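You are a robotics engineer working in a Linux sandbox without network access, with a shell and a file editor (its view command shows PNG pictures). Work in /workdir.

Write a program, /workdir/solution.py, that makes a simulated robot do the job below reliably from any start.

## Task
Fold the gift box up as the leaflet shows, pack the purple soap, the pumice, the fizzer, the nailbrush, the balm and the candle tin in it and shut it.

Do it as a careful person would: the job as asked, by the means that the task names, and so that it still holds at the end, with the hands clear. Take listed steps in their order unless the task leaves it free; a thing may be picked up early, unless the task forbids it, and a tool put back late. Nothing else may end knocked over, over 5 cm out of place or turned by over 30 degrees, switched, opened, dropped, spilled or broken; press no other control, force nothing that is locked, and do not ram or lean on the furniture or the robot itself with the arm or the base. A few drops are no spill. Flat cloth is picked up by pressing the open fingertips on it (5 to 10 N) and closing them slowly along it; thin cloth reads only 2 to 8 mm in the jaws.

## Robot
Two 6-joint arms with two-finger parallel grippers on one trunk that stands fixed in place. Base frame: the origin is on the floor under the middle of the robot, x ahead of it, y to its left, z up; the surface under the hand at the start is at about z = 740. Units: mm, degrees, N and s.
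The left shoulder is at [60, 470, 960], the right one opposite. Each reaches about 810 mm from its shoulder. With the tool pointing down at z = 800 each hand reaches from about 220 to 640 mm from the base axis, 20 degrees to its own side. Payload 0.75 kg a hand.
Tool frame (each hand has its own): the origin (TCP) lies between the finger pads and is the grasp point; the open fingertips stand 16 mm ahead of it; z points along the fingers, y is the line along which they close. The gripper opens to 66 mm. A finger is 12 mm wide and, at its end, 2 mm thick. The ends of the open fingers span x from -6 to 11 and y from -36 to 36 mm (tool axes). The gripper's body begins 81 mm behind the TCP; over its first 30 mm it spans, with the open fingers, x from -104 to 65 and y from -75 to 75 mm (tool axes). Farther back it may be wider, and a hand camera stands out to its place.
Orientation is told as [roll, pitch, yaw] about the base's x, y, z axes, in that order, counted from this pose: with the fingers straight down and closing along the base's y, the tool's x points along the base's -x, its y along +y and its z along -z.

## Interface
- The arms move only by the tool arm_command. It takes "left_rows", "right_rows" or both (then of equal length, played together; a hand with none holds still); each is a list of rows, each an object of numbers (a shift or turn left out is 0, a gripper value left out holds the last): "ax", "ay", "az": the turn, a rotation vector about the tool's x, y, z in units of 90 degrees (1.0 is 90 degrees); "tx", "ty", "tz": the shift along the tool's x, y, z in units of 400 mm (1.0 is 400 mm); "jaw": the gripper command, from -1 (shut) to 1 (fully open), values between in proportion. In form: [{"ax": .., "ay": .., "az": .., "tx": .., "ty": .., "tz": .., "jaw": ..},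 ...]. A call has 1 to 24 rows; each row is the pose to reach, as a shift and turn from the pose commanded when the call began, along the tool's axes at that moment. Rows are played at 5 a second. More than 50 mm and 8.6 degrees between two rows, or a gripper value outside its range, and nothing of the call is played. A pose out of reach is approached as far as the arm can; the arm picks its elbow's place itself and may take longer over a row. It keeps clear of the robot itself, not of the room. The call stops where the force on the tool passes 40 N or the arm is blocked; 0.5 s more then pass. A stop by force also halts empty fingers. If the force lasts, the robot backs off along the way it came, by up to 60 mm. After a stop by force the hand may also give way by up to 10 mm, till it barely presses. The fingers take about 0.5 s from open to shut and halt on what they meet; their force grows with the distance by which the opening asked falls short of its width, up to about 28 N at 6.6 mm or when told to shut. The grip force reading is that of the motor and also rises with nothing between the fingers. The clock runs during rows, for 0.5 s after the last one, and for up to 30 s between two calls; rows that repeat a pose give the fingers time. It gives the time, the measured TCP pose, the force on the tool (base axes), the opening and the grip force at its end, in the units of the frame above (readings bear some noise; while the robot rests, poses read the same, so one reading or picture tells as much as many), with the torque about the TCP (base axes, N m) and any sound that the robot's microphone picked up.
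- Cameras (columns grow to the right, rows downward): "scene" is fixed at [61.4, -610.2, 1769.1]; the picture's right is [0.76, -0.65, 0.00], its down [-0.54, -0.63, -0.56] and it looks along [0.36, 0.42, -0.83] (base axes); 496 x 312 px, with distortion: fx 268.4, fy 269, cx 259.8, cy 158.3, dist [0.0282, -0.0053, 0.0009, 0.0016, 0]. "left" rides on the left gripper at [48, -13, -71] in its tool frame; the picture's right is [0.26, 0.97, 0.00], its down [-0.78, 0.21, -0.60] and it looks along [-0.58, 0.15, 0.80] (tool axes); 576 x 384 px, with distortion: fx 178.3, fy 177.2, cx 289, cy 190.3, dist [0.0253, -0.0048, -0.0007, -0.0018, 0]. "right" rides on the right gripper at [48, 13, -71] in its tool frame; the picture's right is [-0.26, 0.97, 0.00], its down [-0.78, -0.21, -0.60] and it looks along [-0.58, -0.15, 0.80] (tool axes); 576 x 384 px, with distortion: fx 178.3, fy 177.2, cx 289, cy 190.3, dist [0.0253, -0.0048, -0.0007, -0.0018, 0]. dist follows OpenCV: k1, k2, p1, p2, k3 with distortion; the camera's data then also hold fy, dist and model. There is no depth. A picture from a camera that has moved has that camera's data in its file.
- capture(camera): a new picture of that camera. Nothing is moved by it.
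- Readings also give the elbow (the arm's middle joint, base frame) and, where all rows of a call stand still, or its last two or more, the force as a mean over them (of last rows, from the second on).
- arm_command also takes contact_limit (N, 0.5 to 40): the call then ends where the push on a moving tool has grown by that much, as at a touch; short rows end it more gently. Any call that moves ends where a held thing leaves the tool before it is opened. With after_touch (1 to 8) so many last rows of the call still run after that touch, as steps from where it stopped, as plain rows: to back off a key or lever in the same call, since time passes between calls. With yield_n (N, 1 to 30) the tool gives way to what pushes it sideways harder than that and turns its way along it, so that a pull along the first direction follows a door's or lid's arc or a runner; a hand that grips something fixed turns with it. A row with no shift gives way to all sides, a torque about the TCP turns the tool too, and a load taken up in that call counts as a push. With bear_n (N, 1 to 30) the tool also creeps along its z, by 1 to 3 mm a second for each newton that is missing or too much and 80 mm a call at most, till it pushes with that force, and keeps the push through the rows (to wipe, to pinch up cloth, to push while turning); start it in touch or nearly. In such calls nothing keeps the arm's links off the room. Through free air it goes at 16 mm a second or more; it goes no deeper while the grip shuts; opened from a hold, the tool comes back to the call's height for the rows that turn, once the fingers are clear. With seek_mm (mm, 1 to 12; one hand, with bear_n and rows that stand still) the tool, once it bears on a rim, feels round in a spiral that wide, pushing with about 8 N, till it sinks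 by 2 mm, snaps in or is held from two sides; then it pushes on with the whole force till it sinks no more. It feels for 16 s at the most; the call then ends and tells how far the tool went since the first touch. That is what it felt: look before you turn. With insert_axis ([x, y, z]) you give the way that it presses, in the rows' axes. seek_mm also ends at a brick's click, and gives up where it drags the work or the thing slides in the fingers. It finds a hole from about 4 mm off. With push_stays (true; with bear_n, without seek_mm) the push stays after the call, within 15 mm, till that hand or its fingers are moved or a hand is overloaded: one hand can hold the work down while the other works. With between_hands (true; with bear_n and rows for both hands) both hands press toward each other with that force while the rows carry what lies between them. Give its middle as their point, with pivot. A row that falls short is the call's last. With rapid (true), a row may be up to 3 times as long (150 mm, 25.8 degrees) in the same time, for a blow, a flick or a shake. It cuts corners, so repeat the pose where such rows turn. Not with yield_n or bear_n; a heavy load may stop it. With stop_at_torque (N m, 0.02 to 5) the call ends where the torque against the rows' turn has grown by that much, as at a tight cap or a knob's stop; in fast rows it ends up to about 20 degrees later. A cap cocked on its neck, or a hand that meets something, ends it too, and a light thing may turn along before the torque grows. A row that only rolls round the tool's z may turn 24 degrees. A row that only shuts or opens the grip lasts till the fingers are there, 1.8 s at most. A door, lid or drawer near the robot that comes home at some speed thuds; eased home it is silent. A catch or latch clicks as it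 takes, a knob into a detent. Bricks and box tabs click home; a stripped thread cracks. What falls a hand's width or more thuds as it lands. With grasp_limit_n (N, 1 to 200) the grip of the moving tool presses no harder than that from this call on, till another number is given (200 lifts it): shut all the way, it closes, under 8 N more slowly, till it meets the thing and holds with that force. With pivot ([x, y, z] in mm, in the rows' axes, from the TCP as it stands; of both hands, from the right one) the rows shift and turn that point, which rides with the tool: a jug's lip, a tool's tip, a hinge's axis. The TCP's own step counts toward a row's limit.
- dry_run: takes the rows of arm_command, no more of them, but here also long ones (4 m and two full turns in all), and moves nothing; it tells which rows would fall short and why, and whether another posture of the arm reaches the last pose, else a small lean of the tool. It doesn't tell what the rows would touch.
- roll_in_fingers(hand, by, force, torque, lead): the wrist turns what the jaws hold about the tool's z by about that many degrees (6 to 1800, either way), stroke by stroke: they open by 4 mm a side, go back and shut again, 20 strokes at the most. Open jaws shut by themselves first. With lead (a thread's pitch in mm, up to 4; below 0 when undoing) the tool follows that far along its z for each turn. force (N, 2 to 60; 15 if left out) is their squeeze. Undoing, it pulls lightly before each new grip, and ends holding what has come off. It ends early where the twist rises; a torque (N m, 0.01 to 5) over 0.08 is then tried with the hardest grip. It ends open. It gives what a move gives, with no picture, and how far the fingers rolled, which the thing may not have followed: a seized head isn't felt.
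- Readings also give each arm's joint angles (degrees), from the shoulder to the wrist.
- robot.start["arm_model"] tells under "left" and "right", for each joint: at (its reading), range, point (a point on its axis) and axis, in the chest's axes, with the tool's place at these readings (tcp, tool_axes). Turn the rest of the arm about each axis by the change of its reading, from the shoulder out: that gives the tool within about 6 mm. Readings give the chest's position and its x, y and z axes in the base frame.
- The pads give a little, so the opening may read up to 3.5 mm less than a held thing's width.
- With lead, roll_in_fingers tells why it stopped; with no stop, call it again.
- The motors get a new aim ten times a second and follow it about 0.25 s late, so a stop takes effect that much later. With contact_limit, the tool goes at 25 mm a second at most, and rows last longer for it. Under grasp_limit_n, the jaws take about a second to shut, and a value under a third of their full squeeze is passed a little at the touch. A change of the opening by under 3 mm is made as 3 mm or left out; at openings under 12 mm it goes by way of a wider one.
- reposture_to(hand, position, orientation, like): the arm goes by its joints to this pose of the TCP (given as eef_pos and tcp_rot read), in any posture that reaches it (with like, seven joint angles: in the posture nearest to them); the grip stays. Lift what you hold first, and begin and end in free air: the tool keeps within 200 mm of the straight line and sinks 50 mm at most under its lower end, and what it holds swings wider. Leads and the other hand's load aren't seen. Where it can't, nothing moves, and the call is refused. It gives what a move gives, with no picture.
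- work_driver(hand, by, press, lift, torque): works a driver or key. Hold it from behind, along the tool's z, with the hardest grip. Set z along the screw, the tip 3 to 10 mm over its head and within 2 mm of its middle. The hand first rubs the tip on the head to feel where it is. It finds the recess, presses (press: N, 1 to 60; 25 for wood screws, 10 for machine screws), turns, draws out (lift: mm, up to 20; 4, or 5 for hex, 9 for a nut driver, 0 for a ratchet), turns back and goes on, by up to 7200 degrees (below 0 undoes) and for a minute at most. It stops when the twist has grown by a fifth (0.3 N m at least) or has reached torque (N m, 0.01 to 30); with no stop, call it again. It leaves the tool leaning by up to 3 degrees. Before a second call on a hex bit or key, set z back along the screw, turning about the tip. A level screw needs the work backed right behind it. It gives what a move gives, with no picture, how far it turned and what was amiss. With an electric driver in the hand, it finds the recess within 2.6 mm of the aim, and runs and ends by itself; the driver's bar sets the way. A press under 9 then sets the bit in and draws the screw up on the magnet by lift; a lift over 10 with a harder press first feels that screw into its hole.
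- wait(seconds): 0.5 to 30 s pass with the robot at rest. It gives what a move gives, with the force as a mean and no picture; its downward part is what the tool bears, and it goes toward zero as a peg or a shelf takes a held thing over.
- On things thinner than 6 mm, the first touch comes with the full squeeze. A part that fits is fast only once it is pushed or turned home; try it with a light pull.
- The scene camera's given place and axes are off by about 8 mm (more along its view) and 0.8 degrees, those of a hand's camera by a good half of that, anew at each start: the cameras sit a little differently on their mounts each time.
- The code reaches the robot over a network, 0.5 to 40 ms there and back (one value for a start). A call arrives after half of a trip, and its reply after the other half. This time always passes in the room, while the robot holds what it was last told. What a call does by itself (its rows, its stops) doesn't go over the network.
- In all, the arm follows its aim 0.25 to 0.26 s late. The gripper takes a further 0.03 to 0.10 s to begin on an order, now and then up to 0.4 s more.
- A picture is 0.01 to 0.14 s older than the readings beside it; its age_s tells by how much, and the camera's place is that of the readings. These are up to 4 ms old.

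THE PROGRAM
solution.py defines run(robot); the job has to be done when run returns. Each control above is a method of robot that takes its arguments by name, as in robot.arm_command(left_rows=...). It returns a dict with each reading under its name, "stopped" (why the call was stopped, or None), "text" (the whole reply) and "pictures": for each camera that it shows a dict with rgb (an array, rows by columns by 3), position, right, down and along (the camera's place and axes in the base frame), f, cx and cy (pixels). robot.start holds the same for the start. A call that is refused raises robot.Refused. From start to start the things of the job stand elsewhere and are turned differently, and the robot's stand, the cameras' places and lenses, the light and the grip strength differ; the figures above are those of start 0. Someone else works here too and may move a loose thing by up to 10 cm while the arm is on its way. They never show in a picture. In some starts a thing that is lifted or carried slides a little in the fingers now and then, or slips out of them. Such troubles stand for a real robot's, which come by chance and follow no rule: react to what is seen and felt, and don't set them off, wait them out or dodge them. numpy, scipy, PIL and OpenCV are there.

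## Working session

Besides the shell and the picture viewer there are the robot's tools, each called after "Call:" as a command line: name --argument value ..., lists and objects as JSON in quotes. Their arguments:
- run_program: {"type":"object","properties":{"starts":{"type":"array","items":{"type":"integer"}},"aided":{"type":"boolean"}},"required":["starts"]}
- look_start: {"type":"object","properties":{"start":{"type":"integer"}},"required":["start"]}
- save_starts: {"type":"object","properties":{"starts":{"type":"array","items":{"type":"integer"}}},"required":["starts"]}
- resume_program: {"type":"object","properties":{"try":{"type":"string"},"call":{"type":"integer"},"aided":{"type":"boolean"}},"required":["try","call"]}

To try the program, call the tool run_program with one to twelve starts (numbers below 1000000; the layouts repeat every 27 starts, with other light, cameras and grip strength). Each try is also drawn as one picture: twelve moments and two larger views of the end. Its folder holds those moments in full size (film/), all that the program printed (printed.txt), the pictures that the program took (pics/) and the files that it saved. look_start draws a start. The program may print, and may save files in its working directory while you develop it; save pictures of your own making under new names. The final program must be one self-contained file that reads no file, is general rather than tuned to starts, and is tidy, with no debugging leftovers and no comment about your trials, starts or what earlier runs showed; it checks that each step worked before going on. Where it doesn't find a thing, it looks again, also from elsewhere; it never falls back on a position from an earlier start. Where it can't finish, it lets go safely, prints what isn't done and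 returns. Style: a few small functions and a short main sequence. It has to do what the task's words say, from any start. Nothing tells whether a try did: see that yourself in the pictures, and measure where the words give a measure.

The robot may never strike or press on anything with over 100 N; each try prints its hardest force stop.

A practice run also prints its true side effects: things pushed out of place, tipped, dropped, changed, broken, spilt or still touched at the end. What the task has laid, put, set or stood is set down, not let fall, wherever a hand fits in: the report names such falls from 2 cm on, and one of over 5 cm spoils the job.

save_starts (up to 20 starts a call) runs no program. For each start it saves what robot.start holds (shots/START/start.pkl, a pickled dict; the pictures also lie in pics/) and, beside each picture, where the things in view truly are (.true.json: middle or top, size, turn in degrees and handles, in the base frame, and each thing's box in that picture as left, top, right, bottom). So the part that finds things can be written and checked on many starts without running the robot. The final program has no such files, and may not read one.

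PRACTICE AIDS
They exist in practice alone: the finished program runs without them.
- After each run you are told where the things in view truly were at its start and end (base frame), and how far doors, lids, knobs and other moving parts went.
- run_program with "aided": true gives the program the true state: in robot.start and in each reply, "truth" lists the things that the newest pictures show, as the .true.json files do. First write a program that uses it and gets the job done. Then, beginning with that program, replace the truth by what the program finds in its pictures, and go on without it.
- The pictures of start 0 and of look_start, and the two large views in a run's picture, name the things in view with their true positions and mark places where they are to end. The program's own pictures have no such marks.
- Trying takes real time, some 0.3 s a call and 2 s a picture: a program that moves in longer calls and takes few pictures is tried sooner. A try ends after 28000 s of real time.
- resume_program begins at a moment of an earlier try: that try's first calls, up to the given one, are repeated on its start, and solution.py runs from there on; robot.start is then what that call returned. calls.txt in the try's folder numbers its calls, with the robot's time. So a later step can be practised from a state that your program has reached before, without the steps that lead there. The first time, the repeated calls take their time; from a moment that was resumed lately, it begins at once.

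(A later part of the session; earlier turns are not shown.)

```bash
cd /workdir; cat src/f_fold.py
```

```text
# ---------------------------------------------------------------- folding

TILTS, FLIPS = (-24, -12, 0, 12, 24), (1, -1)


def on_arc(radius, angle, behind=CARD / 2):
    """In a crease's frame, a point just behind a panel that stands at this angle."""
    return ry(-angle) @ [radius, 0, -behind]


def across(box, name, point, along, lean, tilt, flip, tip, skew=0):
    """The pose of a hand set across a crease, with a fingertip at a point of the crease's frame."""
    crease = box.crease(name)
    return tool_at(tf(crease, np.add(point, [0, along, 0])), straddling(heading(-crease[:3, 0]) + skew, lean, tilt, flip), tip)


def pinching(box, name, radius, along, tilt, flip, lead=0):
    """The pose of a hand that holds a panel by its faces; untilted, the fingers point at the crease."""
    F = box.crease(name) @ pose(ry(-box.angle[name]))
    R = F[:3, :3] @ ry(-lead) @ np.array([[0, 0, -1], [-1, 0, 0], [0, 1, 0]]) @ ry(tilt) @ rz(90 - 90 * flip)
    return tool_at(tf(F, (radius, along, 0)), R)


def awkward(way):
    return 0.08 * abs(way[0]) + 0.4 * abs(way[1])


def alongs(name):
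    """Where along its crease a panel may be taken."""
    return (-30, 0, 30) if name.startswith("side") else (0,)


def hover(job, side, T, jaw):
    """Bring one hand over its work, with the other out of the way, and look."""
    job.rig.travel(jaw={side: jaw}, **{side: raised(T, 110)})
    job.rig.follow(side, [raised(T, 50)], 25)
    job.check(side)


def lever(job, *names):
    """Prise a flat panel, the handiest of these, off the table: one finger stands in its crease, the other lifts its edge."""
    rig, box, trim = job.rig, job.box, 0

    def grip(name, lean, way):
        return across(box, name, (-6, 0, 0), way[0], lean + trim, *way[1:], fingertip(-way[2], reach_of(name) + 6))

    side, (name, way) = choose(rig, lambda side: [
        ([grip(name, lean, way) for lean in (-3, 24, 48)], awkward(way), OPEN, -10, (name, way))
        for name in names for way in itertools.product(alongs(name), TILTS, FLIPS)])
    arm, width = rig.arms[side], reach_of(name)
    tip = fingertip(-way[2], width + 6)
    job.expect([name], [20])
    hover(job, side, grip(name, 0, way), OPEN)
    for _ in range(5):
        level = rig.land(side, grip(name, -3.5, way), tip, 19, min(OPEN, width + 14))
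        outward, before, lean = box.crease(name)[:3, 0], arm.now(), 0
        rig.follow(side, [(raised(grip(name, a, way), level), down(19)) for a in np.linspace(-3, -1, 5)], 12, tip, width - 14, 13)
        while lean < 48 and arm.width > width - 8:
            rig.follow(side, [(raised(grip(name, a, way), level), down(19) - 5 * outward) for a in lean + np.linspace(0, 12, 8)], 12, tip)
            lean += 12
        drift = (tf(arm.now(), fingertip()) - tf(before, fingertip())) @ outward
        note("lever", name, side, way, "level %.1f lean %d w %.1f drift %.1f trim %.1f" % (level, lean, arm.width, drift, trim))
        rig.follow(side, [raised(grip(name, lean - 8, way), level + 3), raised(grip(name, 0, way), 50)], 12, tip, OPEN, 200)
        if lean > 24:
            return
        trim += 1.5 * np.sign(drift) * (lean <= 12)
        job.check(side)


def fold_ways(box, name, places):
    """Ways to take a prised-up panel: where along it, the hand's tilt, which finger is behind, how deep."""
    depth = np.clip(reach_of(name) * np.sin(np.radians(box.angle[name])), 0, 22)
    return list(itertools.product(places, TILTS, FLIPS, [depth]))


def gripping(box, name, angle, way):
    """The upright hand that shuts on a panel at this angle, with the outer finger behind its edge."""
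    width, (along, tilt, flip, depth) = reach_of(name), way
    gap = min(depth / np.tan(np.radians(angle)), width * np.cos(np.radians(angle)))
    return across(box, name, on_arc(width, angle, 0) - [0, 0, depth], along, 0, tilt, flip, fingertip(flip, gap + CARD))


def gape(box, name):
    return OPEN if box.angle[name] < 65 else 34


def astride(box, name, way):
    """The upright, open hand with a panel between its fingers."""
    point = on_arc(reach_of(name), box.angle[name], 0) + [12, 0, -way[3]]
    return across(box, name, point, way[0], 0, *way[1:3], fingertip(way[2], gape(box, name)))


def leaning(box, name, lean, way, front=0):
    """The hand that holds a panel by its faces and leans it over, with the front wall raised so far."""
    point = on_arc(reach_of(name) - way[3], 90 + lean - np.clip(lean, 0, 6) - front, 0)
    return across(box.altered({"front": front}) if front else box, name, point, way[0], lean, *way[1:3], fingertip())


def stand_up(job, side, name, way):
    """Shut the fingers on a prised-up panel while rising, so that it stands up between them."""
    rig, box = job.rig, job.box
    angle, tip, level = box.angle[name], fingertip(-way[2], OPEN), 0
    if angle < 25:
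        level = rig.land(side, astride(box, name, way), tip, 0)
    else:
        rig.follow(side, [astride(box, name, way)])
    angles = np.degrees(np.arctan2(1, np.linspace(1 / np.tan(np.radians(angle)), 0, int(abs(90 - angle) / 8) + 3)))
    path = [raised(gripping(box, name, a, way), level + lift) for a, lift in zip(angles, np.linspace(1, 10, len(angles)))]
    rig.follow(side, path[:1] * 2 + path, tip=tip, jaw=[0], limit=22)
    rig.follow(side, path[-1:] * 2 + [raised(path[-1], -6)], limit=200)
    note("stand", name, side, way, "level %.1f w %.1f" % (level, rig.arms[side].width))
    return level


def fold(job, name):
    """Take a prised-up panel by its faces and lean it over, so that it springs back to nearly upright."""
    rig, box = job.rig, job.box
    side, way = choose(rig, lambda side: [([astride(box, name, way), leaning(box, name, 52, way)], awkward(way), OPEN, -20, way)
                                          for way in fold_ways(box, name, alongs(name))])
    job.expect([name], [48], [77])
    hover(job, side, astride(box, name, way), gape(box, name))
    level = stand_up(job, side, name, way)
    rig.follow(side, [raised(leaning(box, name, a, way), level + 4 - a / 13) for a in np.linspace(0, 52, 6)])
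    rig.wait(2)
    rig.follow(side, [raised(leaning(box, name, a, way), level) for a in np.linspace(52, -5, 6)])
    rig.follow(side, [leaning(box, name, -5, way)] * 3 + [raised(leaning(box, name, -5, way), 55)], 25, jaw=[30])


def ironing(box, name, angle, way):
    """The shut, leaning hand that rests on a panel's edge with the back of a finger."""
    return across(box, name, on_arc(reach_of(name), angle), way[0], 48, *way[1:3], np.array([3.4, -8 * way[2], 2]))


def iron(job, name, end, press):
    """Press a standing panel far over by its edge: the push is nearly straight down, so the box stays put."""
    rig, box, start = job.rig, job.box, job.box.angle[name]
    side, way = choose(rig, lambda side: [([ironing(box, name, a, way) for a in (start, end)], awkward(way), 0, -10, way)
                                          for way in itertools.product(alongs(name), TILTS, FLIPS)])
    job.expect([name], [90], [115])
    rig.travel(jaw={side: 0}, **{side: raised(ironing(box, name, start, way), 60)})
    inward, tip = -box.crease(name)[:3, 0], np.array([3.4, -8 * way[2], 2])
    rig.follow(side, [raised(ironing(box, name, start, way), 6), (ironing(box, name, start, way), down(5) + inward)] + [
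        (ironing(box, name, a, way), down(np.interp(a, [105, 135], [17, press])) + inward * np.interp(a, [100, 130], [5, 0]))
        for a in np.linspace(start, end, 14)], 12, tip)
    rig.wait(3)
    note("ironed", name, side, way, tf(inv(box.crease(name)) @ rig.arms[side].now(), tip))
    rig.follow(side, [ironing(box, name, a, way) for a in np.linspace(end, 90, 5)] + [raised(ironing(box, name, 90, way), 30)])


def carry(job, target):
    """Move the box along the table by a side wall, toward a place."""
    rig, box = job.rig, job.box

    def grips(name, way, share):
        return [leaning(box.altered(place=between(box.place, target, f)), name, 0, way) for f in np.linspace(0, share, 5)]

    side, (name, way, share) = choose(rig, lambda side: [
        ([astride(box, name, way)] + grips(name, way, share)[::2], awkward(way) + 90 * (1 - share), 40, 50, (name, way, share))
        for name in ("side+", "side-") if box.angle[name] > 9 for way in fold_ways(box, name, alongs(name)) for share in (1, 0.5)])
    job.expect([name], [max(48, box.angle[name])])
    hover(job, side, astride(box, name, way), gape(box, name))
    level = stand_up(job, side, name, way)
    path = [raised(T, level) for T in grips(name, way, share)]
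    rig.follow(side, [raised(T, 2) for T in path] + path[-1:])
    box.place = between(box.place, target, share)
    rig.follow(side, path[-1:] * 3, jaw=[gape(box, name)])
    rig.follow(side, [raised(path[-1], 50)], 25)


def take_places(job, options, spots, jaw, floor, press):
    """One hand comes to press the card down at one of the spots, the other over the start of its work."""
    rig, box = job.rig, job.box

    def holds(hand):
        return [([tool_at(box.point(*spot, CARD), R)], cost, 0, floor, (spot, R))
                for spot in spots for R, cost in natural_turns(hand, box.point(*spot, 0))]

    side, (start, way), (spot, R) = choose_pair(rig, options, holds)
    holder, hold = OTHER[side], tool_at(box.point(*spot, CARD / 2), R)
    lift = TABLE + 120 - min(tf(T, fingertip())[2] for T in (start, hold))
    rig.travel(jaw={side: jaw, holder: 0}, **{side: raised(start, lift), holder: raised(hold, lift)})
    job.check(holder)
    rig.move(**{side: rig.arms[side].line([raised(start, 50)], 25), holder: rig.arms[holder].line([raised(hold, 50)], 25)})
    rig.land(holder, tool_at(box.point(*spot, CARD / 2), R), fingertip(), press)
    job.check(side)
    return side, way


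def let_go(job, holder):
    job.rig.follow(holder, [job.rig.arms[holder].goal()])
    job.rig.rise()


def fold_ear(job, name):
    """Pinch an ear from above and twist it round while the other hand keeps the blank from turning."""
    rig, box, end = job.rig, job.box, 152
    wall, up = PANELS[name][0], np.sign(box.crease(name)[2, 1])

    def grip(angle, flip, stand=87):
        return pinching(box.altered({name: angle, wall: stand}), name, 44, 6 * up, 90 * up, flip, 3 * (angle > box.angle[name]))

    def options(hand):
        paths = {flip: [grip(a, flip) for a in np.linspace(box.angle[name], end, 6)] for flip in FLIPS}
        return [(poses, 0, 10, 60, (poses[0], flip)) for flip, poses in paths.items()]

    job.expect([name], [45], [90])
    side, flip = take_places(job, options, [(0, -117 if name.startswith("back") else 120)], 36, 60, 12)
    start = box.angle[name]
    rig.follow(side, [grip(start, flip, box.angle[wall])])
    rig.follow(side, [grip(start, flip, box.angle[wall])], jaw=0)
    rig.follow(side, [grip(a, flip) for a in np.linspace(start, end, 12)])
    rig.wait(4)
    note("ear", name, side, flip, "w %.1f" % rig.arms[side].width)
    rig.follow(side, [grip(a, flip) for a in np.linspace(end, 88, 6)])
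    rig.follow(side, [grip(88, flip)], jaw=24)
    let_go(job, OTHER[side])


def scooping(box, angle, way):
    """The open hand, leaning outward, whose outer finger is behind the front wall."""
    radius, lean = np.interp(angle, [15, 45], [44, 38]), np.interp(angle, [15, 60], [-52, -60])
    return across(box, "front", on_arc(radius, angle, 2), way[0], lean, *way[1:3], fingertip(way[2], OPEN))


def tucking(box, total, way):
    """The pose and the opening with one finger behind the front wall and one on the inner wall, rolled so far."""
    front, rim, radius, height = (np.interp(total, [140, 180, 230, 270], values) for values in (
        [83, 80, 83, 90], [0, 6, 25, 80], [32, 33, 33, 33], [37, 34, 26, 20]))
    inner = on_arc(51, front, 0) + on_arc(6.9, front + rim, 0) + on_arc(radius, total, 2)
    outer = on_arc(height, front, 2)
    width = np.linalg.norm(inner - outer) - 1
    return across(box, "front", outer, way[0], -heading((inner - outer)[::2] * [-1, 1]), *way[1:3], fingertip(way[2], width)), width


def rim_pressing(box, way, shift=0):
    """The shut hand that stands on the rim near one end, leaning off that end, with its tips' edges across the rim."""
    end, tilt, swing, flip = way
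    return tool_at(box.point(55 * end, -85 + shift, 56), rz(box.yaw() + swing) @ ry(tilt * end) @ DOWN @ rz(90 * flip))


def lift_front(job, side, way):
    """Bend the inner wall and lift the front wall by it, till that stays up far enough for a finger to get behind."""
    rig, box = job.rig, job.box
    level = stand_up(job, side, "inner", way)
    rig.follow(side, [(raised(leaning(box, "inner", a, way), level), down(4)) for a in np.linspace(0, 34, 4)])
    rig.wait(3)
    rig.follow(side, [raised(leaning(box, "inner", 34 - a / 9, way, a), level) for a in np.linspace(0, 62, 8)], 6)
    rig.wait(2)
    peek(job, side, "lifted")
    rig.follow(side, [raised(leaning(box, "inner", 5, way, 30), level)])
    rig.follow(side, [raised(leaning(box, "inner", 5, way, 30), level)] * 3, jaw=[OPEN])
    peek(job, side, "let go")
    return level


def tuck_front(job, side, way, level):
    """Push the front wall upright with one finger, roll the inner wall down with the other, and squeeze the two."""
    rig, box = job.rig, job.box
    crease = box.crease("front")[:3, :3]
    rig.follow(side, [(raised(scooping(box, a, way), level), crease @ on_arc(0, a, -4.5 * (a > 20))) for a in np.linspace(12, 88, 12)], 8)
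    peek(job, side, "scooped")
    rig.follow(side, [(raised(tucking(box, 140, way)[0], level), crease @ [-3, 0, -2])] * 4, jaw=[OPEN, tucking(box, 140, way)[1]])
    for totals in np.split(np.linspace(144, 270, 20), 5):
        poses, widths = zip(*[tucking(box, t, way) for t in totals])
        force = crease @ [-np.interp(totals[-1], [190, 270], [2, 6]), 0, -3]
        rig.follow(side, [(raised(T, level), force) for T in poses], 5, jaw=[rig.arms[side].jaw, *widths])
        peek(job, side, "tuck %.0f" % totals[-1])
    rig.follow(side, [(raised(poses[-1], level), force)] * 6, jaw=[0])
    peek(job, side, "squeezed")


def lock_front(job, side, way):
    """While one hand eases its squeeze of the double wall, the other presses the rim flat, so that the tabs click in."""
    rig, box, presser = job.rig, job.box, OTHER[side]
    stay, hold, aside = (rig.arms[side].goal(), down(6)), rig.arms[presser].goal(), box.place[:3, 1]
    box.angle.update(front=90, rim=60, inner=120)
    rig.follow(side, [stay] * 2)
    rig.follow(presser, [hold, raised(hold, 25), pose(p=70 * aside) @ raised(hold, 100)], 25)
    outside = pose(p=190 * aside) @ raised(rim_pressing(box, way), 60)
    rig.move(**{presser: rig.arms[presser].swing([rig.arms[presser].solve(outside)])})
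    for back in (90, 0):
        rig.follow(presser, [pose(p=back * aside) @ raised(rim_pressing(box, way), 25)], 25)
        job.belief.loosen(6, {})
        job.belief.fit(Picture(rig, presser))
    for shift in (0, 5, -5):
        T = rim_pressing(box, way, shift)
        rig.follow(presser, [raised(T, 12), raised(T, 5), (T, down(6)), (T, down(22)), (T, down(22))])
        peek(job, presser, "on rim")
        for limit in (14, 8, 4):
            rig.follow(side, [stay] * 4, limit=limit)
        rig.follow(side, [stay] * 4, jaw=[13])
        peek(job, presser, "eased")
        if rig.clicks >= 2:
            break
        rig.follow(side, [stay] * 4, jaw=[0], limit=200)
        rig.follow(presser, [raised(T, 12)])
    rig.follow(side, [stay[0]] * 3, jaw=[30])
    rig.follow(presser, [raised(T, 20), pose(p=90 * aside) @ raised(T, 40)], 20)


def roll_front(job):
    """Raise the front wall, roll the inner wall down over the ears and lock it."""
    rig, box = job.rig, job.box
    options = [([leaning(box, "inner", 34, way), leaning(box, "inner", 27, way, 62), scooping(box, 25, way), tucking(box, 268, way)[0]],
                0.2 * abs(way[1]), 30, 10, (astride(box, "inner", way), way)) for way in fold_ways(box, "inner", (-28, 28))]
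    presses = [([rim_pressing(box, way)], 0.2 * abs(way[2]) + 0.2 * way[1], 0, 20, way)
               for way in itertools.product(FLIPS, (26, 38), (-20, 0, 20), FLIPS)]
    side, (_, way), press = choose_pair(
        rig, lambda hand: [(poses[-1:], cost - room, 10, 10, result) for room, cost, poses, _, result in ranked(rig, hand, options)],
        lambda hand: presses)
    note("roll", side, way, press)
    job.expect(["front", "rim", "inner"], [0, 0, 50], [35, 5, 70], [60, 30, 90], [89, 48, 112], [90, 90, 90])
    take_places(job, lambda hand: [o for o in options if hand == side and o[4][1] == way], [(0, 35), (0, 55)], OPEN, 50, 20)
    tuck_front(job, side, way, lift_front(job, side, way))
    lock_front(job, side, press)


def shutting(box, total, way):
    """The shut hand behind the lid, when back wall and lid together are folded so far."""
    swing, roll = way
    back = min(total, 90)
    along, under, lean = (np.interp(total, [17, 50, 90, 180], values) for values in (
        [302, 293, 282, 272], [16, 6, 3, 2], [60, 62, 48, 22]))
    point = tf(box.altered({"back": back, "lid": total - back}).panel("lid"), (0, along, -under))
    return tool_at(point, rz(box.yaw() - 90 + swing) @ ry(-lean) @ DOWN @ rz(roll))


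def shutting_ways(box, totals):
    return [([shutting(box, a, way) for a in totals], 0.2 * abs(way[0]), 0, 8, way)
            for way in itertools.product((-30, 0, 30), range(0, 360, 90))]


def behind(box, T):
    return pose(p=45 * box.place[:3, 1]) @ T


def raise_back(job):
    """Lift the lid by one of its wings, then push it upright from behind, which folds the back wall up."""
    rig, box = job.rig, job.box

    def grip(angle, way):
        name, tilt, flip = way
        back = np.sign(box.crease(name)[:3, 1] @ box.place[:3, 1])
        return pinching(box.altered({"back": angle, "lid": 0}), name, 24, -28 * back, tilt * back, flip)

    start = box.angle["back"]
    job.expect(["back"], [17], [40])
    side, way = take_places(job, lambda hand: [
        ([grip(a, way) for a in (start, 30, 60)], 0, 30, 10, (grip(start, way), way))
        for way in itertools.product(("wing+", "wing-"), (20, 32, 44), FLIPS)], [(0, -10), (-30, -10), (30, -10)], 30, 62, 16)
    arm = rig.arms[side]
    rig.follow(side, [grip(start, way)])
    rig.follow(side, [grip(start, way)], jaw=0)
    rig.follow(side, [grip(a, way) for a in np.linspace(start, 60, 8)], 15)
    rig.wait(2)
    rig.follow(side, [grip(a, way) for a in np.linspace(60, 32, 4)], 15)
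    rig.follow(side, [grip(32, way)] * 2 + [grip(32, way) @ pose(p=(0, 0, -110))], 25, jaw=[30])
    job.belief.loosen(3, {"back": 8, "lid": 1})
    job.belief.fit(Picture(rig, side), [{"back": a} for a in (0, 17, 30)])
    start = box.angle["back"]
    if start < 10:
        raise Trouble("the lid did not stay up")
    _, way = choose(rig, lambda hand: shutting_ways(box, (start, 60, 94)) if hand == side else [])
    rig.move(jaw={side: 0}, **{side: arm.swing([arm.solve(raised(behind(box, shutting(box, start, way)), 130))])})
    rig.follow(side, [behind(box, shutting(box, start, way))], 30)
    rig.follow(side, [shutting(box, a, way) for a in np.linspace(start, 94, 8)], 15)
    rig.wait(3)
    rig.follow(side, [shutting(box, a, way) for a in np.linspace(94, 38, 5)] + [behind(box, shutting(box, 38, way))], 20)
    let_go(job, OTHER[side])


def fronting(box, way, y, z):
    """The shut hand that points at the box from in front of it."""
    return across(box, "front", (-91.5 - y, 0, z - CARD / 2), way[0], -55, *way[1:3], fingertip())


def shut_lid(job):
    """One hand pushes the lid over from behind; the other steadies the box, then bends the flap in behind the front wall."""
    rig, box = job.rig, job.box
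    start = box.angle["back"] + box.angle["lid"]
    side, way, guide = choose_pair(
        rig, lambda hand: shutting_ways(box, (start, 90, 135, 168)),
        lambda hand: [([fronting(box, way, -84, 55), fronting(box, way, -72, 64)], awkward(way), 0, 15, way)
                      for way in itertools.product([0], TILTS, FLIPS)])
    helper, arm = OTHER[side], rig.arms[side]
    job.expect(["lid", "back"], [10, 50], [45, 55], [72, 85], [90, 90])
    rig.travel(jaw={side: 0, helper: 0}, **{side: behind(box, shutting(box, start, way)), helper: fronting(box, guide, -150, 120)})
    job.check(helper)
    rig.follow(helper, [fronting(box, guide, -84, 80), fronting(box, guide, -84, 63), (fronting(box, guide, -84, 55), down(12))])
    rig.follow(side, [shutting(box, a, way) for a in np.linspace(start, 140, 10)], 18)
    peek(job, helper, "140")
    rig.follow(helper, [fronting(box, guide, -84, 58), fronting(box, guide, -108, 80)])
    rig.follow(side, [shutting(box, a, way) for a in (150, 161)])
    peek(job, helper, "161")
    rig.follow(helper, [fronting(box, guide, -66, 82)], 6)
    peek(job, helper, "flap in")
    rig.move(**{side: arm.line([shutting(box, 173, way)], 4), helper: rig.arms[helper].line([fronting(box, guide, -66, 65)], 2)})
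    peek(job, helper, "173")
    note("lid short by %.1f" % (arm.now() - arm.goal())[2, 3])
    rig.follow(helper, [fronting(box, guide, -125, 75)])
    if (arm.now() - arm.goal())[2, 3] < 8:
        rig.follow(side, [shutting(box, 177, way)], 4)
    if (arm.now() - arm.goal())[2, 3] < 8:
        rig.follow(side, [(shutting(box, 180, way), down(10))], 4)
        rig.wait(2)
        peek(job, helper, "pressed")
        note("lid short by %.1f" % (arm.now() - arm.goal())[2, 3])
    rig.follow(side, [shutting(box, a, way) for a in (172, 160, 140)], 12)
    rig.follow(helper, [fronting(box, guide, -170, 120)], 25)
```

```bash
cd /workdir; cat src/g_pack.py src/h_main.py
```

```text
# ---------------------------------------------------------------- moving the things

# In the box: a thing's place across it, and the heading along which the fingers hold it there.
# The first three share one half of the box, the last three the other.
SLOTS = {"pumice": (43, 0), "purple soap": (-7, 0), "balm": (-52, 90), "nailbrush": (3, 0), "candle tin": (-43, 90), "fizzer": (46, 90)}
FINGER_HEIGHT = 6


def width_of(name):
    return np.ptp(ITEMS[name].outline[:, 1])


def outline_in_box(job, name):
    return tf(inv(job.box.place) @ job.items[name], ITEMS[name].outline)


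def is_packed(job, name):
    """Whether a thing lies in the box and leaves room for the wings and the flap."""
    return name in job.items and (abs(outline_in_box(job, name)[:, :2] - [0, 4]) < [80, 83]).all()


def gripping_item(place, way, floor=0):
    """The hand astride a thing, turned, tilted and leaning so, with its lowest fingertip on the floor."""
    turn, tilt, lean = way
    height = floor + OPEN / 2 * np.sin(np.radians(abs(lean))) + 5 * np.sin(np.radians(abs(tilt)))
    return tool_at(place[:3, 3] + [0, 0, height], straddling(heading(place[:3, 0]) + turn, lean, tilt))


def item_ways(name, tilts=(0,), leans=(0,), skews=(0,)):
    turns = [(turn, 0) for turn in range(0, 360, 30)] if is_round(name) else [(90 * flip + s, s) for flip in FLIPS for s in skews]
    return [((turn, tilt, lean), 0.4 * abs(tilt) + 1.5 * abs(lean) + abs(skew)) for turn, skew in turns for tilt in tilts for lean in leans]


def take(job, side, name, way, floor=0):
    """Come over a thing, look at it again, grip it and lift it; gives the height of the fingertips over its foot."""
    rig, arm, before = job.rig, job.rig.arms[side], job.items[name]
    rig.travel(jaw={side: min(OPEN, width_of(name) + (12 if floor else 24))}, **{side: raised(gripping_item(before, way), 110)})
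    if not job.spot(name, [Picture(rig, side)]) or np.linalg.norm((job.items[name] - before)[:2, 3]) > 25:
        raise Trouble("the %s does not lie where it did" % name)
    turn = wrapped(heading(job.items[name][:3, 0]) - heading(before[:3, 0]), 180) * (not is_round(name))
    grip = gripping_item(on_table(*job.items[name][:2, 3], heading(before[:3, 0]) + turn), way, floor)
    rig.follow(side, [raised(grip, 40), raised(grip, 30)], 30)
    rig.follow(side, [raised(grip, 10)])
    if (arm.now() - arm.goal())[2, 3] > 5:
        raise Trouble("a finger came down on the %s" % name)
    level = rig.land(side, grip, fingertip(), 0)
    rig.follow(side, [raised(grip, level + FINGER_HEIGHT)] * 2)
    rig.follow(side, [raised(grip, level + FINGER_HEIGHT)] * 4, jaw=[0], limit=22)
    note("take", name, side, way, "level %.1f w %.1f" % (level, arm.width))
    rig.follow(side, [raised(grip, 45)], 15)
    if not holds(arm, name):
        raise Trouble("the %s is not in the hand" % name)
    outline = tf(job.items[name], ITEMS[name].outline)
    arm.load = tf(inv(raised(grip, FINGER_HEIGHT)), np.r_[outline, outline + [0, 0, ITEMS[name].height]])


def holds(arm, name):
    return -7 < arm.width - width_of(name) < 6


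def set_down(job, side, name, grip, place):
    """Lower the thing till it rests, let go, rise and look at it."""
    rig, arm = job.rig, job.rig.arms[side]
    if not holds(arm, name):
        raise Trouble("the %s has left the hand" % name)
    for height in (32, 14 + FINGER_HEIGHT, FINGER_HEIGHT + 4, FINGER_HEIGHT - 4):
        rig.follow(side, [raised(grip, height)], 20 if height > 30 else 6)
        if (arm.now() - arm.goal())[2, 3] > 4:
            break
    note("set", name, side, height, "short %.1f w %.1f" % ((arm.now() - arm.goal())[2, 3], arm.width))
    rest = raised(arm.goal(), max(0, (arm.now() - arm.goal())[2, 3] - 1))
    rig.follow(side, [rest] * 4, jaw=[min(OPEN, arm.width + 9)])
    arm.load, job.items[name] = arm.load[:0], place
    rig.follow(side, [raised(rest, 25)], 8)
    rig.follow(side, [raised(grip, 105)], 30)


def blank_track(job):
    """Points of the flat blank wherever it may yet be taken."""
    places = [between(job.box.place, home(job.box, "sides"), f) for f in np.linspace(0, 1, 6)] + [home(job.box, key) for key in HOMES]
    return cKDTree(np.concatenate([tf(place, OUTLINE[1][::3]) for place in places])[:, :2])


def is_handy(job, point):
    """Whether a thing there is out of the blank's way and can be taken from straight above."""
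    reach = min(np.linalg.norm((point - shoulder(side))[:2]) for side in SIGN)
    return (point[0] > 265 and reach < 565 and job.rig.gap(point[None])[0] > 95
            and (job.box.angle["front"] > 45 or blank_track(job).query(point[:2])[0] > 80))


def park(job, name):
    """Put a thing down on bare table toward the end where it lies, as far from the others as can be."""
    rig, place = job.rig, job.items[name]
    others = cKDTree([p[:3, 3] for other, p in job.items.items() if other != name])
    row = [np.array([x, y * np.sign(place[1, 3]), TABLE]) for x in range(280, 621, 20) for y in (490, 510)]
    spots = [(min(others.query(p)[0], 130) - 0.02 * np.linalg.norm(p - place[:3, 3]), p) for p in row
             if is_handy(job, p) and others.query(p)[0] > 75 and rig.table.is_bare(p + [0, 40 * np.sign(p[1]), 0])]
    spots = sorted(spots, key=lambda s: -s[0])[:8:2]

    def moved(side, spot):
        turn = heading(spot - shoulder(side)) - heading(place[:3, 3] - shoulder(side))
        return on_table(*spot[:2], heading(place[:3, 0]) + turn)

    ways = item_ways(name, range(-40, 41, 10), (-9, 0, 9), (-28, -14, 0, 14, 28))
    side, (way, target) = choose(rig, lambda side: [
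        ([raised(gripping_item(p, way), h) for p in (place, moved(side, spot)) for h in (0, 110)],
         cost - 0.5 * merit, OPEN, 24, (way, moved(side, spot))) for merit, spot in spots for way, cost in ways])
    take(job, side, name, way)
    rig.follow(side, [raised(gripping_item(target, way), 45)], 25)
    set_down(job, side, name, gripping_item(target, way), target)


def slot(job, name):
    """A thing's place in the box; those on the lid's side of the table go to the back."""
    if not job.halves:
        first, second = np.split(np.array([outline_in_box(job, other)[:, 1].mean() for other in SLOTS]), 2)
        job.halves = dict(zip(SLOTS, np.repeat([44, -35] if first.sum() > second.sum() else [-35, 44], 3)))
    return job.box.place @ pose(rz(SLOTS[name][1] + 90), (SLOTS[name][0], job.halves[name], 0))


def pack(job, name):
    """Carry a thing low, round the raised lid, into its place in the box."""
    rig, box, place = job.rig, job.box, job.items[name]
    u, v = outline_in_box(job, name).mean(0)[:2]
    within = max(abs(u), abs(v)) < 85
    if not (within or is_handy(job, place[:3, 3])):
        return park(job, name)
    near = -180 * np.sign(box.place[0, 0])

    def route(flip, turn):
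        """Above the table, above the walls, and on the floor of the box."""
        R = straddling(box.yaw() + 90 - 90 * flip)
        corners = [(near, 400, 45), (near, 160, 50), (near, 60, 72)] if v > 100 else [(np.clip(u, -50, 50), -160, 72)]
        end = gripping_item(slot(job, name), (turn, 0, 0), CARD)
        return [tool_at(box.point(*corner), R) for corner in ([] if within else corners)] + [raised(end, 70), end]

    def options(side):
        grips = [(gripping_item(place, way), way) for way, _ in item_ways(name)]
        return [([grip, raised(grip, 110), *path, raised(path[-1], 105)], 0.05 * np.linalg.norm(untwist(inv(grip) @ path[0])[3:]),
                 OPEN, 60, (way, flip, turn))
                for flip in FLIPS for turn in (90, 270) for path in [route(flip, turn)] for grip, way in grips
                if np.linalg.norm(untwist(inv(path[0]) @ path[-1])[3:]) < 100]

    side, (way, flip, turn) = choose(rig, options)
    take(job, side, name, way, CARD * within)
    rig.follow(side, [raised(rig.arms[side].goal(), 28 * within)] + route(flip, turn)[:-1], 25)
    job.belief.loosen(3, {})
    job.belief.fit(Picture(rig, side))
    set_down(job, side, name, route(flip, turn)[-1], slot(job, name))
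    picture = Picture(rig, side)
    job.belief.loosen(3, {})
    job.belief.fit(picture)
    job.spot(name, [picture])
    rig.follow(side, [raised(T, 40) for T in route(flip, turn)[-3::-1]], 40)

# ---------------------------------------------------------------- the job

# Where the hands have room for each kind of work, for a blank whose lid lies to the left.
HOMES = {"sides": (395, -70), "back ears": (365, 25), "front ears": (365, -25), "front": (375, 0), "lid": (410, -10), "packing": (395, 0)}


def home(box, key):
    x, y = HOMES[key]
    return on_table(x, y, 0) if box.place[0, 0] > 0 else on_table(x, -y, 180)


def work_on_box(job, what, place, done, act):
    """Do a step until it shows as done; where the hands lack room, the box is moved first."""
    job.wary = True
    for _ in range(7):
        if done():
            return
        mark(job, what)
        try:
            try:
                act()
            except NoRoom as trouble:
                note("no room", trouble)
                carry(job, home(job.box, place))
        except Trouble as trouble:
            note("TROUBLE", trouble)
            job.rig.free()
        job.review()
    if not done():
        raise Trouble("could not " + what)


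def work_on_item(job, what, name, done, act):
    """Move a thing until it shows where it belongs; after a mishap it is looked for anew."""
    for _ in range(6):
        if name not in job.items:
            job.seek(name)
        if done():
            return
        mark(job, what + " " + name)
        try:
            try:
                act(job, name)
            except NoRoom as trouble:
                note("no room", trouble)
                if act is park:
                    raise
                carry(job, home(job.box, "packing"))
                job.review()
        except Trouble as trouble:
            note("TROUBLE", trouble)
            job.rig.free()
            job.items.pop(name, None)
    raise Trouble("could not %s the %s" % (what, name))


def bend(job, name, place, goal, press=0):
    """Prise a panel up, fold it and iron its crease, as far as it takes to make it stay at the goal."""
    angle = job.box.angle

    def act():
        if angle[name] < 9:
            lever(job, name)
        elif angle[name] < 65:
            fold(job, name)
        else:
            iron(job, name, 158, press)

    work_on_box(job, "fold up the " + name, place, lambda: angle[name] >= goal, act)


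def clear_table(job):
    for name in sorted(ITEMS, key=lambda name: -job.items[name][0, 3] if name in job.items else 0):
        work_on_item(job, "put aside", name, lambda: is_handy(job, job.items[name][:3, 3]), park)


def fold_sides(job):
    box = job.box
    work_on_box(job, "prise up a side", "sides", lambda: max(box.angle["side+"], box.angle["side-"]) > 9,
                lambda: lever(job, "side+", "side-"))
    work_on_box(job, "straighten the blank", "sides",
                lambda: max(box.angle["side+"], box.angle["side-"]) > 65 or (abs(untwist(inv(box.place) @ home(box, "sides"))) < [30, 40, 1, 1, 1, 8]).all(),
                lambda: carry(job, home(box, "sides")))
    for name in ("side+", "side-"):
        bend(job, name, "sides", 9)
    for name in ("side+", "side-"):
        bend(job, name, "sides", 82, 11)


def fold_front(job):
    angle = job.box.angle
    bend(job, "inner", "front", 9)
    for end in ("back", "front"):
        for name in (end + " ear+", end + " ear-"):
            work_on_box(job, "fold in the " + name, end + " ears", lambda: angle[name] > 75, lambda: fold_ear(job, name))
    work_on_box(job, "roll the front wall", "front", lambda: job.rig.clicks >= 2 and angle["front"] > 82, lambda: roll_front(job))


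def fold_lid(job):
    bend(job, "flap", "lid", 65)
    for name in ("wing+", "wing-"):
        bend(job, name, "lid", 9)
    for name in ("wing+", "wing-"):
        bend(job, name, "lid", 86, 5)
    work_on_box(job, "raise the back wall", "lid", lambda: job.box.angle["back"] > 30, lambda: raise_back(job))


def pack_things(job):
    for name in SLOTS:
        work_on_item(job, "pack", name, lambda: is_packed(job, name), pack)


def shut_box(job):
    angle = job.box.angle
    work_on_box(job, "shut the lid", "packing", lambda: angle["back"] + angle["lid"] > 175, lambda: shut_lid(job))


STEPS = [clear_table, fold_sides, fold_front, fold_lid, pack_things, shut_box]


def run(robot):
    job = Job(robot)
    steps = [Job.survey] + STEPS
    try:
        while steps:
            steps[0](job)
            steps.pop(0)
    except (Trouble, robot.Refused) as trouble:
        print("Not done: %s (%s)" % (", ".join(step.__name__.replace("_", " ") for step in steps), trouble))
        job.rig.free()
    job.rig.travel()
```

```bash
cd /workdir; cat src/d_sight.py
```

```text
# ---------------------------------------------------------------- seeing

NAMES = list(PANELS)
HULLS = [ConvexHull(PANELS[name][3]).equations for name in NAMES]
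HULLS = np.array([np.resize(hull, (max(map(len, HULLS)), 3)) for hull in HULLS])
FINGER_CORNERS = np.array([(8.4, 0.7, 16.2), (17.4, 21.6, -29.7), (-1.7, 0.3, 15.7), (-24.7, 6.5, -48.8)])
FINGER_HULL = np.array([*FINGER_CORNERS, (18, 5, -35), (22, 26, -35), (24, 27, -43), (18, 34, -56),
                        (18, 36, -70), (18, 5, -70), (-25, 6, -75)])


def lineage(name):
    return [name] + lineage(PANELS[name][0]) if name else []


def outline_points():
    """Points along the panels' outlines: the panel, the place, the way out of it, and whether the card is cut there."""
    rows = []
    for index, name in enumerate(NAMES):
        corners = np.array(PANELS[name][3], float)
        for a, b in zip(corners, np.roll(corners, 1, 0)):
            length, out = np.linalg.norm(b - a), unit(b - a)[::-1] * [1, -1]
            out *= np.sign(out @ (a - corners.mean(0)))
            for point in a + np.outer(np.arange(3, length - 2, 5), unit(b - a)):
                joined = (HULLS @ [*(point + out), 1] < 0).all(1)
                rows.append([index, *point, 0, *out, 0, not np.delete(joined, index).any()])
    rows = np.array(rows)
    return rows[:, 0].astype(int), rows[:, 1:4], rows[:, 4:7], rows[:, 7] > 0


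OUTLINE = outline_points()
CARRIES = np.array([[hinge in lineage(name) for hinge in NAMES[1:]] for name in NAMES])


def crossings(frames, eye, points):
    """How far from the eye toward each point the first card lies, as a share of the way; infinite if there is none."""
    start = np.einsum("nji,nj->ni", frames[:, :3, :3], eye - frames[:, :3, 3])[:, None]
    ways = (points - eye) @ frames[:, :3, :3]
    share = (CARD / 2 - start[..., 2]) / (ways[..., 2] + 1e-9)
    spots = start + share[..., None] * ways
    spots[..., 2] = 1
    return np.where((spots @ HULLS.transpose(0, 2, 1) < 0).all(2) & (share > 0), share, np.inf).min(0)


def sample(image, pixels):
    maps = np.float32(pixels).reshape(len(pixels), -1, 2)
    return cv2.remap(image, maps, None, cv2.INTER_LINEAR, borderMode=cv2.BORDER_REPLICATE).reshape(*pixels.shape[:-1], *image.shape[2:])


def hue_of(rgb):
    return np.log((rgb[..., ::2] + 4) / (rgb[..., 1:2] + 4))


class Picture:
    """A hand camera's picture, with the joint angles that belong to it."""

    def __init__(self, rig, side):
        self.shot = rig.robot.capture(camera=side)["pictures"][side]
        self.arm = arm = rig.arms[side]
        self.q, self.width = ik(side, camera_pose(self.shot) @ inv(arm.seat)), arm.width
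        self.rgb = cv2.GaussianBlur(np.float32(self.shot["rgb"]), (0, 0), 0.7)
        red, green, blue = cv2.split(self.rgb)
        self.pink = np.clip((red + blue - 2 * green) / (green + 60), -0.05, 0.5)
        self.linear_pink = (red + blue - 2 * green) / 200
        self.dark = -np.minimum(red, 130) / 200
        self.clear = np.pad(np.ones(np.subtract(red.shape, 6), np.float32), 3)
        for points in (*self.fingers(FINGER_HULL), tf(arm.now(), arm.load)):
            self.blank_out(points, 9)
        other = rig.arms[OTHER[side]]
        hand, elbow = tf(other.now(), hand_points(other.width)), chain(other.side, other.q)[1][2]
        forearm = np.concatenate([end + solid(-30, 30, -30, 30, -30, 30) for end in (elbow, tf(other.now(), (0, 0, -HAND)))])
        for points in (*np.split(hand, [len(GRIPPER_BODY), len(GRIPPER_BODY) + len(FINGER)]), forearm):
            self.blank_out(points, 13)

    def camera(self):
        return self.arm.true_pose(self.q) @ self.arm.mount @ self.arm.seat

    def fingers(self, points):
        return [tf(self.arm.true_pose(self.q), (points + [0, self.width / 2, 0]) * [1, s, 1]) for s in (1, -1)]

    def project(self, points):
        """Pixels; whatever is far outside the view or behind it comes to lie just outside the picture."""
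        local, shot = tf(inv(self.camera()), points), self.shot
        x, y = np.moveaxis(local[..., :2], -1, 0) / np.maximum(local[..., 2], np.hypot(local[..., 0], local[..., 1]) / 2.4)
        (k1, k2, p1, p2, _), r = shot["dist"], x * x + y * y
        gain = 1 + k1 * r + k2 * r * r
        return np.stack([shot["cx"] + shot["f"] * (x * gain + 2 * p1 * x * y + p2 * (r + 2 * x * x)),
                         shot["cy"] + shot["fy"] * (y * gain + 2 * p2 * x * y + p1 * (r + 2 * y * y))], -1)

    def blank_out(self, points, margin):
        ahead = points[tf(inv(self.camera()), points)[:, 2] > 5]
        if len(ahead) > 2:
            hull = cv2.convexHull(np.int32(self.project(ahead)))
            cv2.fillConvexPoly(self.clear, hull, 0)
            cv2.polylines(self.clear, [hull], True, 0, margin)

    def plan(self, image, grid):
        """An image's values at points of the room, and whether they show."""
        pixels = self.project(grid)
        return sample(image, pixels), sample(self.clear, pixels)

    def likeness(self, hue, tolerance):
        """1 where the picture is not dark and has this hue; hues count from that of the card."""
        rgb = cv2.GaussianBlur(self.rgb, (0, 0), 0.8)
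        away = np.linalg.norm(hue_of(rgb) - self.arm.card_hue - hue, axis=2)
        return np.float32(np.clip((tolerance - away) / 0.04 + 0.5, 0, 1) * (rgb.max(2) > 55))

    def box_edges(self, box):
        """Where pink should end: points, the way along the edge, a step off the pink, weights, and the panels."""
        index, flat, out, cut = OUTLINE
        frames, eye = np.array([box.panel(name) for name in NAMES]), self.camera()[:3, 3]
        R = frames[index, :3, :3]
        middle, out = np.einsum("nij,nj->ni", R, flat + [0, 0, CARD / 2]) + frames[index, :3, 3], np.einsum("nij,nj->ni", R, out)
        keep = (sample(self.clear, self.project(middle)) > 0.9) & (middle[:, 0] > 200)
        index, cut, middle, out, normal = index[keep], cut[keep], middle[keep], out[keep], R[keep, :, 2]
        sight, tangent = unit(eye - middle), np.cross(normal, out)
        facing, banded = (sight * normal).sum(1), (sight * out).sum(1)
        face = normal * np.sign(facing)[:, None] * CARD / 2
        off = unit(np.cross(tangent, sight))
        off *= np.sign((off * out).sum(1))[:, None]
        distance = np.linalg.norm(eye - middle, axis=1)
        probes = np.concatenate([middle + face, middle - face, middle + 0.7 * off, middle + 5 * off])
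        near, far, beside, behind = np.split(crossings(frames, eye, probes), 4)
        seen, alone = near > 1 - 2 / distance, np.isinf(beside) & np.isinf(behind)
        band = cut & seen & ~alone & (behind > 1 + 6 / distance) & (banded * CARD * self.shot["f"] > 1.2 * distance)
        first, second = seen & (abs(facing) > 0.08) & (alone | band), band & (far > 1 - 6 / distance)
        weight = np.where(cut, 1, 0.4) * np.clip(self.shot["f"] / distance * np.sqrt(1 - (sight * tangent).sum(1) ** 2), 0, 1)
        return [np.concatenate([a[first], b[second]]) for a, b in (
            (middle + face, middle - face), (tangent, tangent), (off, -off), (weight, weight), (index, index))]

    def finger_edges(self):
        """Where the dark fingers should end, in the same form."""
        rows = []
        for a, b, c, d in self.fingers(FINGER_CORNERS):
            for start, end, inside, count in ((a, b, d, 12), (c, d, b, 14), (a, c, d, 3)):
                tangent = unit(end - start)
                off = start - inside - tangent * (tangent @ (start - inside))
                rows += [(start + (end - start) * f, tangent, unit(off), 1, -1) for f in np.linspace(0.15, 0.75, count)]
        return [np.array(column) for column in zip(*rows)]


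def step_in(image, pixels, normals, reach):
    """How far along each normal the picture drops most steeply, and by how much."""
    steps = np.arange(-reach - 1.5, reach + 1.6, 0.5)
    profile = sample(image, pixels[:, None] + normals[:, None] * steps[:, None])
    drop, steps = profile[:, :-4] - profile[:, 4:], steps[2:-2]
    best = (drop * (1 - 0.4 * (steps / reach) ** 2))[:, 1:-1].argmax(1) + 1
    a, b, c = (drop[np.arange(len(best)), best + k] for k in (-1, 0, 1))
    return steps[best] + np.clip(0.25 * (a - c) / np.minimum(a - 2 * b + c, -1e-6), -0.5, 0.5), b


class Belief:
    """A Kalman filter over all that pictures tell: each arm's errors, the box's place and its creases.

    An arm has 24 numbers: joint offsets, their change with weight, their scatter from posture to posture, the camera's seat.
    """

    ARM, PLACE, ANGLES = {"left": 0, "right": 24}, 48, 51
    ARM_DOUBT = np.array([1.5, 1, 1, 2.5, 1.5, 2.5, 0.01, 0.1, 0.2, 0.4, 0.5, 0.01,
                          0.12, 0.1, 0.15, 0.3, 0.25, 0.3, 4, 3, 4.5, 0.45, 0.45, 0.45])

    def __init__(self, rig, box):
        self.rig, self.box = rig, box
        self.x = np.zeros(self.ANGLES + len(NAMES) - 1)
        self.cover = np.diag(np.r_[self.ARM_DOUBT, self.ARM_DOUBT, 25, 25, 5, np.full(len(NAMES) - 1, 0.1)] ** 2)
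        self.random = np.random.default_rng(0)

    def apply(self, x):
        self.x = x
        for side, arm in self.rig.arms.items():
            offset, flex, scatter, mount = x[self.ARM[side]:][:24].reshape(4, 6)
            arm.offset, arm.flex = offset + scatter, FLEX + flex
            arm.mount = twist(np.r_[mount[:3] + arm.seat[:3, 3], mount[3:]]) @ pose(p=-arm.seat[:3, 3])
        self.box.place = on_table(*x[self.PLACE:self.ANGLES])
        self.box.angle.update(zip(NAMES[1:], x[self.ANGLES:]))

    def loosen(self, drift, creases):
        """Take over what the box is now thought to be like, with fresh doubt about its place and about these creases."""
        self.x[self.PLACE:] = [*self.box.place[:2, 3], self.box.yaw(), *(self.box.angle[name] for name in NAMES[1:])]
        angles = [creases.get(name, 0.4 * (self.box.angle[name] > 5)) for name in NAMES[1:]]
        self.cover = self.cover + np.diag(np.r_[np.zeros(self.PLACE), drift, drift, 0.3 * drift, angles] ** 2)

    def renew_scatter(self, side):
        scatter = self.ARM[side] + np.arange(12, 18)
        self.x[scatter] = self.cover[scatter] = self.cover[:, scatter] = 0
        self.cover[scatter, scatter] = self.ARM_DOUBT[12:18] ** 2

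    def is_sure(self, creases):
        doubt = np.sqrt(np.diag(self.cover))
        return doubt[self.PLACE:self.ANGLES].max() < 5 and all(doubt[self.ANGLES + NAMES.index(name) - 1] < 2 for name in creases)

    def linearise(self, picture, points, tangent, off, weight, panel):
        """The edges' pixels and normals, and how the pixels move with each number of the state."""
        def turn(point, axis):
            return np.radians(np.concatenate([np.cross(point, axis), axis], -1))

        arm, eye, screws = picture.arm, picture.camera()[:3, 3], np.zeros((len(self.x), 6))
        tool, pivots, axes = chain(arm.side, picture.q + arm.offset)
        joints, first, tool_axes = turn(pivots, axes), self.ARM[arm.side], tool[:3, :3].T
        screws[first:first + 24] = -np.concatenate([joints, joints * gravity(arm.side, picture.q)[:, None], joints,
                                                    np.c_[tool_axes, np.zeros((3, 3))], turn(eye, tool_axes)])
        creases = np.array([self.box.crease(name) for name in NAMES[1:]])
        screws[self.PLACE:] = [*np.eye(6)[:2], turn(self.box.place[:3, 3], [0, 0, 1]), *turn(creases[:, :3, 3], -creases[:, :3, 1])]
        moves = np.c_[np.ones((len(points), self.ANGLES)), CARRIES[panel]]
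        moves[panel < 0] = np.isin(np.arange(len(self.x)), first + np.arange(18, 24))
        pixels, *shifted = picture.project(points + np.r_[[ZERO], 0.1 * np.eye(3)][:, None])
        slope = np.moveaxis(shifted - pixels, 0, 2) * 10
        normals = unit(np.einsum("nij,nj->ni", slope, tangent))[:, ::-1] * [1, -1]
        normals *= np.sign(np.einsum("ni,nij,nj->n", normals, slope, off))[:, None]
        return pixels, normals, np.concatenate([slope, np.cross(points[:, None], slope)], 2) @ screws.T * moves[:, None]

    def scatter(self, picture, image, edges):
        """Try many states out of what is thought possible, ever closer round the best, and go to the best of all."""
        pixels, normals, slope = self.linearise(picture, *edges)
        root, best = np.linalg.cholesky(self.cover), np.zeros((1, len(self.x)))
        for spread, gap in ((1.3, 14), (0.5, 8), (0.25, 4), (0.1, 2)):
            tried = np.r_[best, np.resize(best, (600, len(self.x))) + spread * self.random.normal(size=(600, len(self.x))) @ root.T]
            moved = pixels + (tried @ slope.reshape(-1, len(self.x)).T).reshape(len(tried), -1, 2)
            contrast = np.clip(sample(image, moved - gap * normals) - sample(image, moved + gap * normals), -0.25, 0.25)
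            best = tried[np.argsort(-contrast @ edges[3])[:12]]
        self.apply(self.x + best[0])

    def settle(self, picture, images, find_edges, prior):
        """Draw the model's edges onto those in the picture; gives the length found and missed, and the new precision."""
        base = np.linalg.inv(self.cover)
        for reach in (9, 5, 3, 2):
            edges = find_edges()
            if len(edges[0]) < 8:
                return 0, 1, base
            pixels, normals, slope = self.linearise(picture, *edges)
            shift, drop = step_in(images[reach < 4], pixels, normals, reach)
            J, change = np.einsum("ni,nik->nk", normals, slope), np.zeros(len(self.x))
            for scale in (0.8, 0.5, 0.35):
                miss = shift - J @ change
                weight = edges[3] * (drop > 0.07) / (1 + (miss / (scale * reach)) ** 2) ** 2 / (1 + reach / 6) ** 2
                precision = base + J.T @ (J * weight[:, None])
                change = np.linalg.solve(precision, J.T @ (weight * shift) - base @ (self.x - prior))
            self.apply(self.x + change)
        found = edges[3] @ ((drop > 0.07) & (abs(miss) < 1.2))
        return found, edges[3].sum() - found, precision

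    def fit(self, picture, guesses=({},), fingers=False):
        """Take a picture in, starting from each of some guesses at the creases; tells whether the box showed as modelled."""
        images = [picture.dark] * 2 if fingers else [picture.pink, picture.linear_pink]
        find_edges = picture.finger_edges if fingers else lambda: picture.box_edges(self.box)
        self.renew_scatter(picture.arm.side)
        prior, results = self.x, []
        for guess in guesses:
            start = prior.copy()
            start[self.ANGLES:] = [guess.get(name, angle) for name, angle in zip(NAMES[1:], prior[self.ANGLES:])]
            for search in (False, True):
                self.apply(start)
                edges = find_edges()
                if search and len(edges[0]) > 8:
                    self.scatter(picture, images[0], edges)
                found, missed, precision = self.settle(picture, images, find_edges, start)
                surprise = (self.x - start) @ np.linalg.solve(self.cover, self.x - start)
                results.append((found - missed - surprise / 2, found, missed, self.x, precision))
                if missed < 0.1 * found:
                    break
        _, found, missed, x, precision = max(results, key=lambda r: r[0])
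        self.last = [(round(r[0]), round(r[1]), round(r[2])) for r in results]
        good, self.baffled = found > max(15, 2 * missed), missed > max(30, found)
        self.apply(x if good else prior)
        if good:
            self.cover = np.linalg.inv((precision + precision.T) / 2)
        return good


def block(length, width, middle=0):
    return np.array([(middle + x * length / 2, y * width / 2, 0) for x, y in ((1, 1), (1, -1), (-1, -1), (-1, 1))])


def disc(width):
    return np.array([rz(a)[:, 0] * width / 2 for a in range(0, 360, 15)])


# A thing to pack: its outline and height; the patches that have about its hue, and how far down its sides that goes.
Item = namedtuple("Item", "outline height patches hue tolerance depth")
ITEMS = {
    "pumice": Item(block(66, 42), 21, [block(65, 41)], (-0.27, -0.10), 0.11, 15),
    "purple soap": Item(block(62, 44), 20, [block(17, 44, -22.5), block(17, 44, 22.5)], (-0.08, 0.32), 0.21, 13),
    "balm": Item(disc(40), 19, [disc(40)], (-0.27, -0.10), 0.11, 3),
    "nailbrush": Item(block(72, 30), 23, [block(66, 26)], (-0.22, -0.28), 0.11, 7),
    "candle tin": Item(disc(50), 19, [disc(49)], (-0.15, -0.59), 0.13, 3),
    "fizzer": Item(disc(44), 19, [disc(45)], (-0.57, 0.15), 0.19, 13),
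}
WOOD = (0.01, -0.34)


def is_round(name):
    return len(ITEMS[name].outline) > 4


def grid(low, high, cell, height=0):
    axes = np.arange(low[0], high[0], float(cell)), np.arange(low[1], high[1], float(cell)), [TABLE + height]
    return np.stack(np.meshgrid(*axes, indexing="ij"), -1)[:, :, 0]


def stencil(shapes, cell, reach):
    """Convex shapes drawn round the middle of a square of a plan's cells."""
    half = int(reach / cell)
    image = np.zeros((2 * half + 1, 2 * half + 1), np.float32)
    for points in shapes:
        cv2.fillConvexPoly(image, cv2.convexHull(np.int32(16 * (half + points[:, 1::-1] / cell))), 1, shift=4)
    return image


def best_match(plan, points, stencils):
    """The best score of the stencils, given by their turn, anywhere on a plan, and that place."""
    best = []
    for yaw, image in stencils.items():
        fits = cv2.filter2D(np.float32(plan), -1, image, borderType=cv2.BORDER_CONSTANT)
        best.append((fits.max(), on_table(*points[np.unravel_index(fits.argmax(), fits.shape)][:2], yaw)))
    return max(best, key=lambda b: b[0])


def find_box(pictures, box):
    """The place of the box, folded as it is, on a plan of all the pink seen."""
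    points, plan = grid((-100, -700), (1000, 700), 5), 0
    for picture in pictures:
        pink, clear = picture.plan(picture.pink, points)
        plan = plan + clear * np.clip((pink - np.percentile(pink[clear > 0.9], 10) - 0.2) * 10, -1, 1)
    shapes = box.altered(place=np.eye(4)).corners()
    return best_match(np.clip(plan, -1, 1), points, {
        yaw: stencil([shape @ rz(-yaw) for shape in shapes], 5, 400) for yaw in range(0, 360, 4)})[1]


def find_item(picture, name, table):
    """How well a thing shows in a picture, up to 1, and its place."""
    item, eye = ITEMS[name], picture.camera()[:3, 3]
    image, yaws, slant = picture.likeness(item.hue, item.tolerance), range(0, 180, 15), ZERO
    points = grid((190, -620), (830, 620), 4, item.height)
    for cell in (4, 1):
        stencils = {}
        for yaw in [0] if is_round(name) else yaws:
            tops = [patch @ rz(-yaw) for patch in item.patches]
            inside = stencil([np.r_[top, top + item.depth * slant] for top in tops], cell, 64)
            ring = cv2.dilate(inside, np.ones((3, 3)), iterations=int(8 / cell)) - inside
            stencils[yaw] = inside / inside.sum() - 1.6 * ring / ring.sum()
        like, clear = picture.plan(image, points)
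        clear *= (np.linalg.norm(points - eye, axis=2) < 1.7 * (eye - points)[..., 2]) & (table.gap(points) > 0)
        score, place = best_match(like * clear + 0.3 * (1 - clear), points, stencils)
        centre, yaw = place[:3, 3] + [0, 0, item.height], heading(place[:3, 0])
        points, yaws = grid(centre - 70, centre + 70, 1, item.height), yaw + np.arange(-21, 22, 3)
        slant = (eye - centre) / (eye - centre)[2]
    return score, place


class Table:
    """A map of where the table is bare, and of how far each spot is from the leaflet: the large thing behind the box."""

    CELL, CORNER = 8, (150, -620)

    def __init__(self, pictures, box):
        points, bare, seen = grid(self.CORNER, (850, 620), self.CELL), 0, 0
        for picture in pictures:
            wood, clear = picture.plan(picture.likeness(WOOD, 0.15), points)
            bare, seen = bare + wood * clear, seen + clear
        self.bare = np.float32(bare > 0.3 * seen)
        covered = np.uint8((self.bare == 0) & (points[..., 0] > 540) & (abs(points[..., 1]) < 480))
        for shape in box.corners():
            cv2.fillConvexPoly(covered, np.int32(self.cells(shape) + 0.5), 0)
        leaflet = cv2.morphologyEx(covered, cv2.MORPH_OPEN, np.ones((13, 13)))
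        self.gaps = np.minimum(cv2.distanceTransform(1 - leaflet, cv2.DIST_L2, 5) * self.CELL, 120)

    def cells(self, points):
        return (points[..., :2] - self.CORNER)[..., ::-1] / self.CELL

    def is_bare(self, point):
        return sample(self.bare, self.cells(point[None]))[0] > 0.5

    def gap(self, points):
        """How near points come to the leaflet, which leans back."""
        return sample(self.gaps, self.cells(points - (points[..., 2:] - TABLE) * [0.3, 0, 0]))
```

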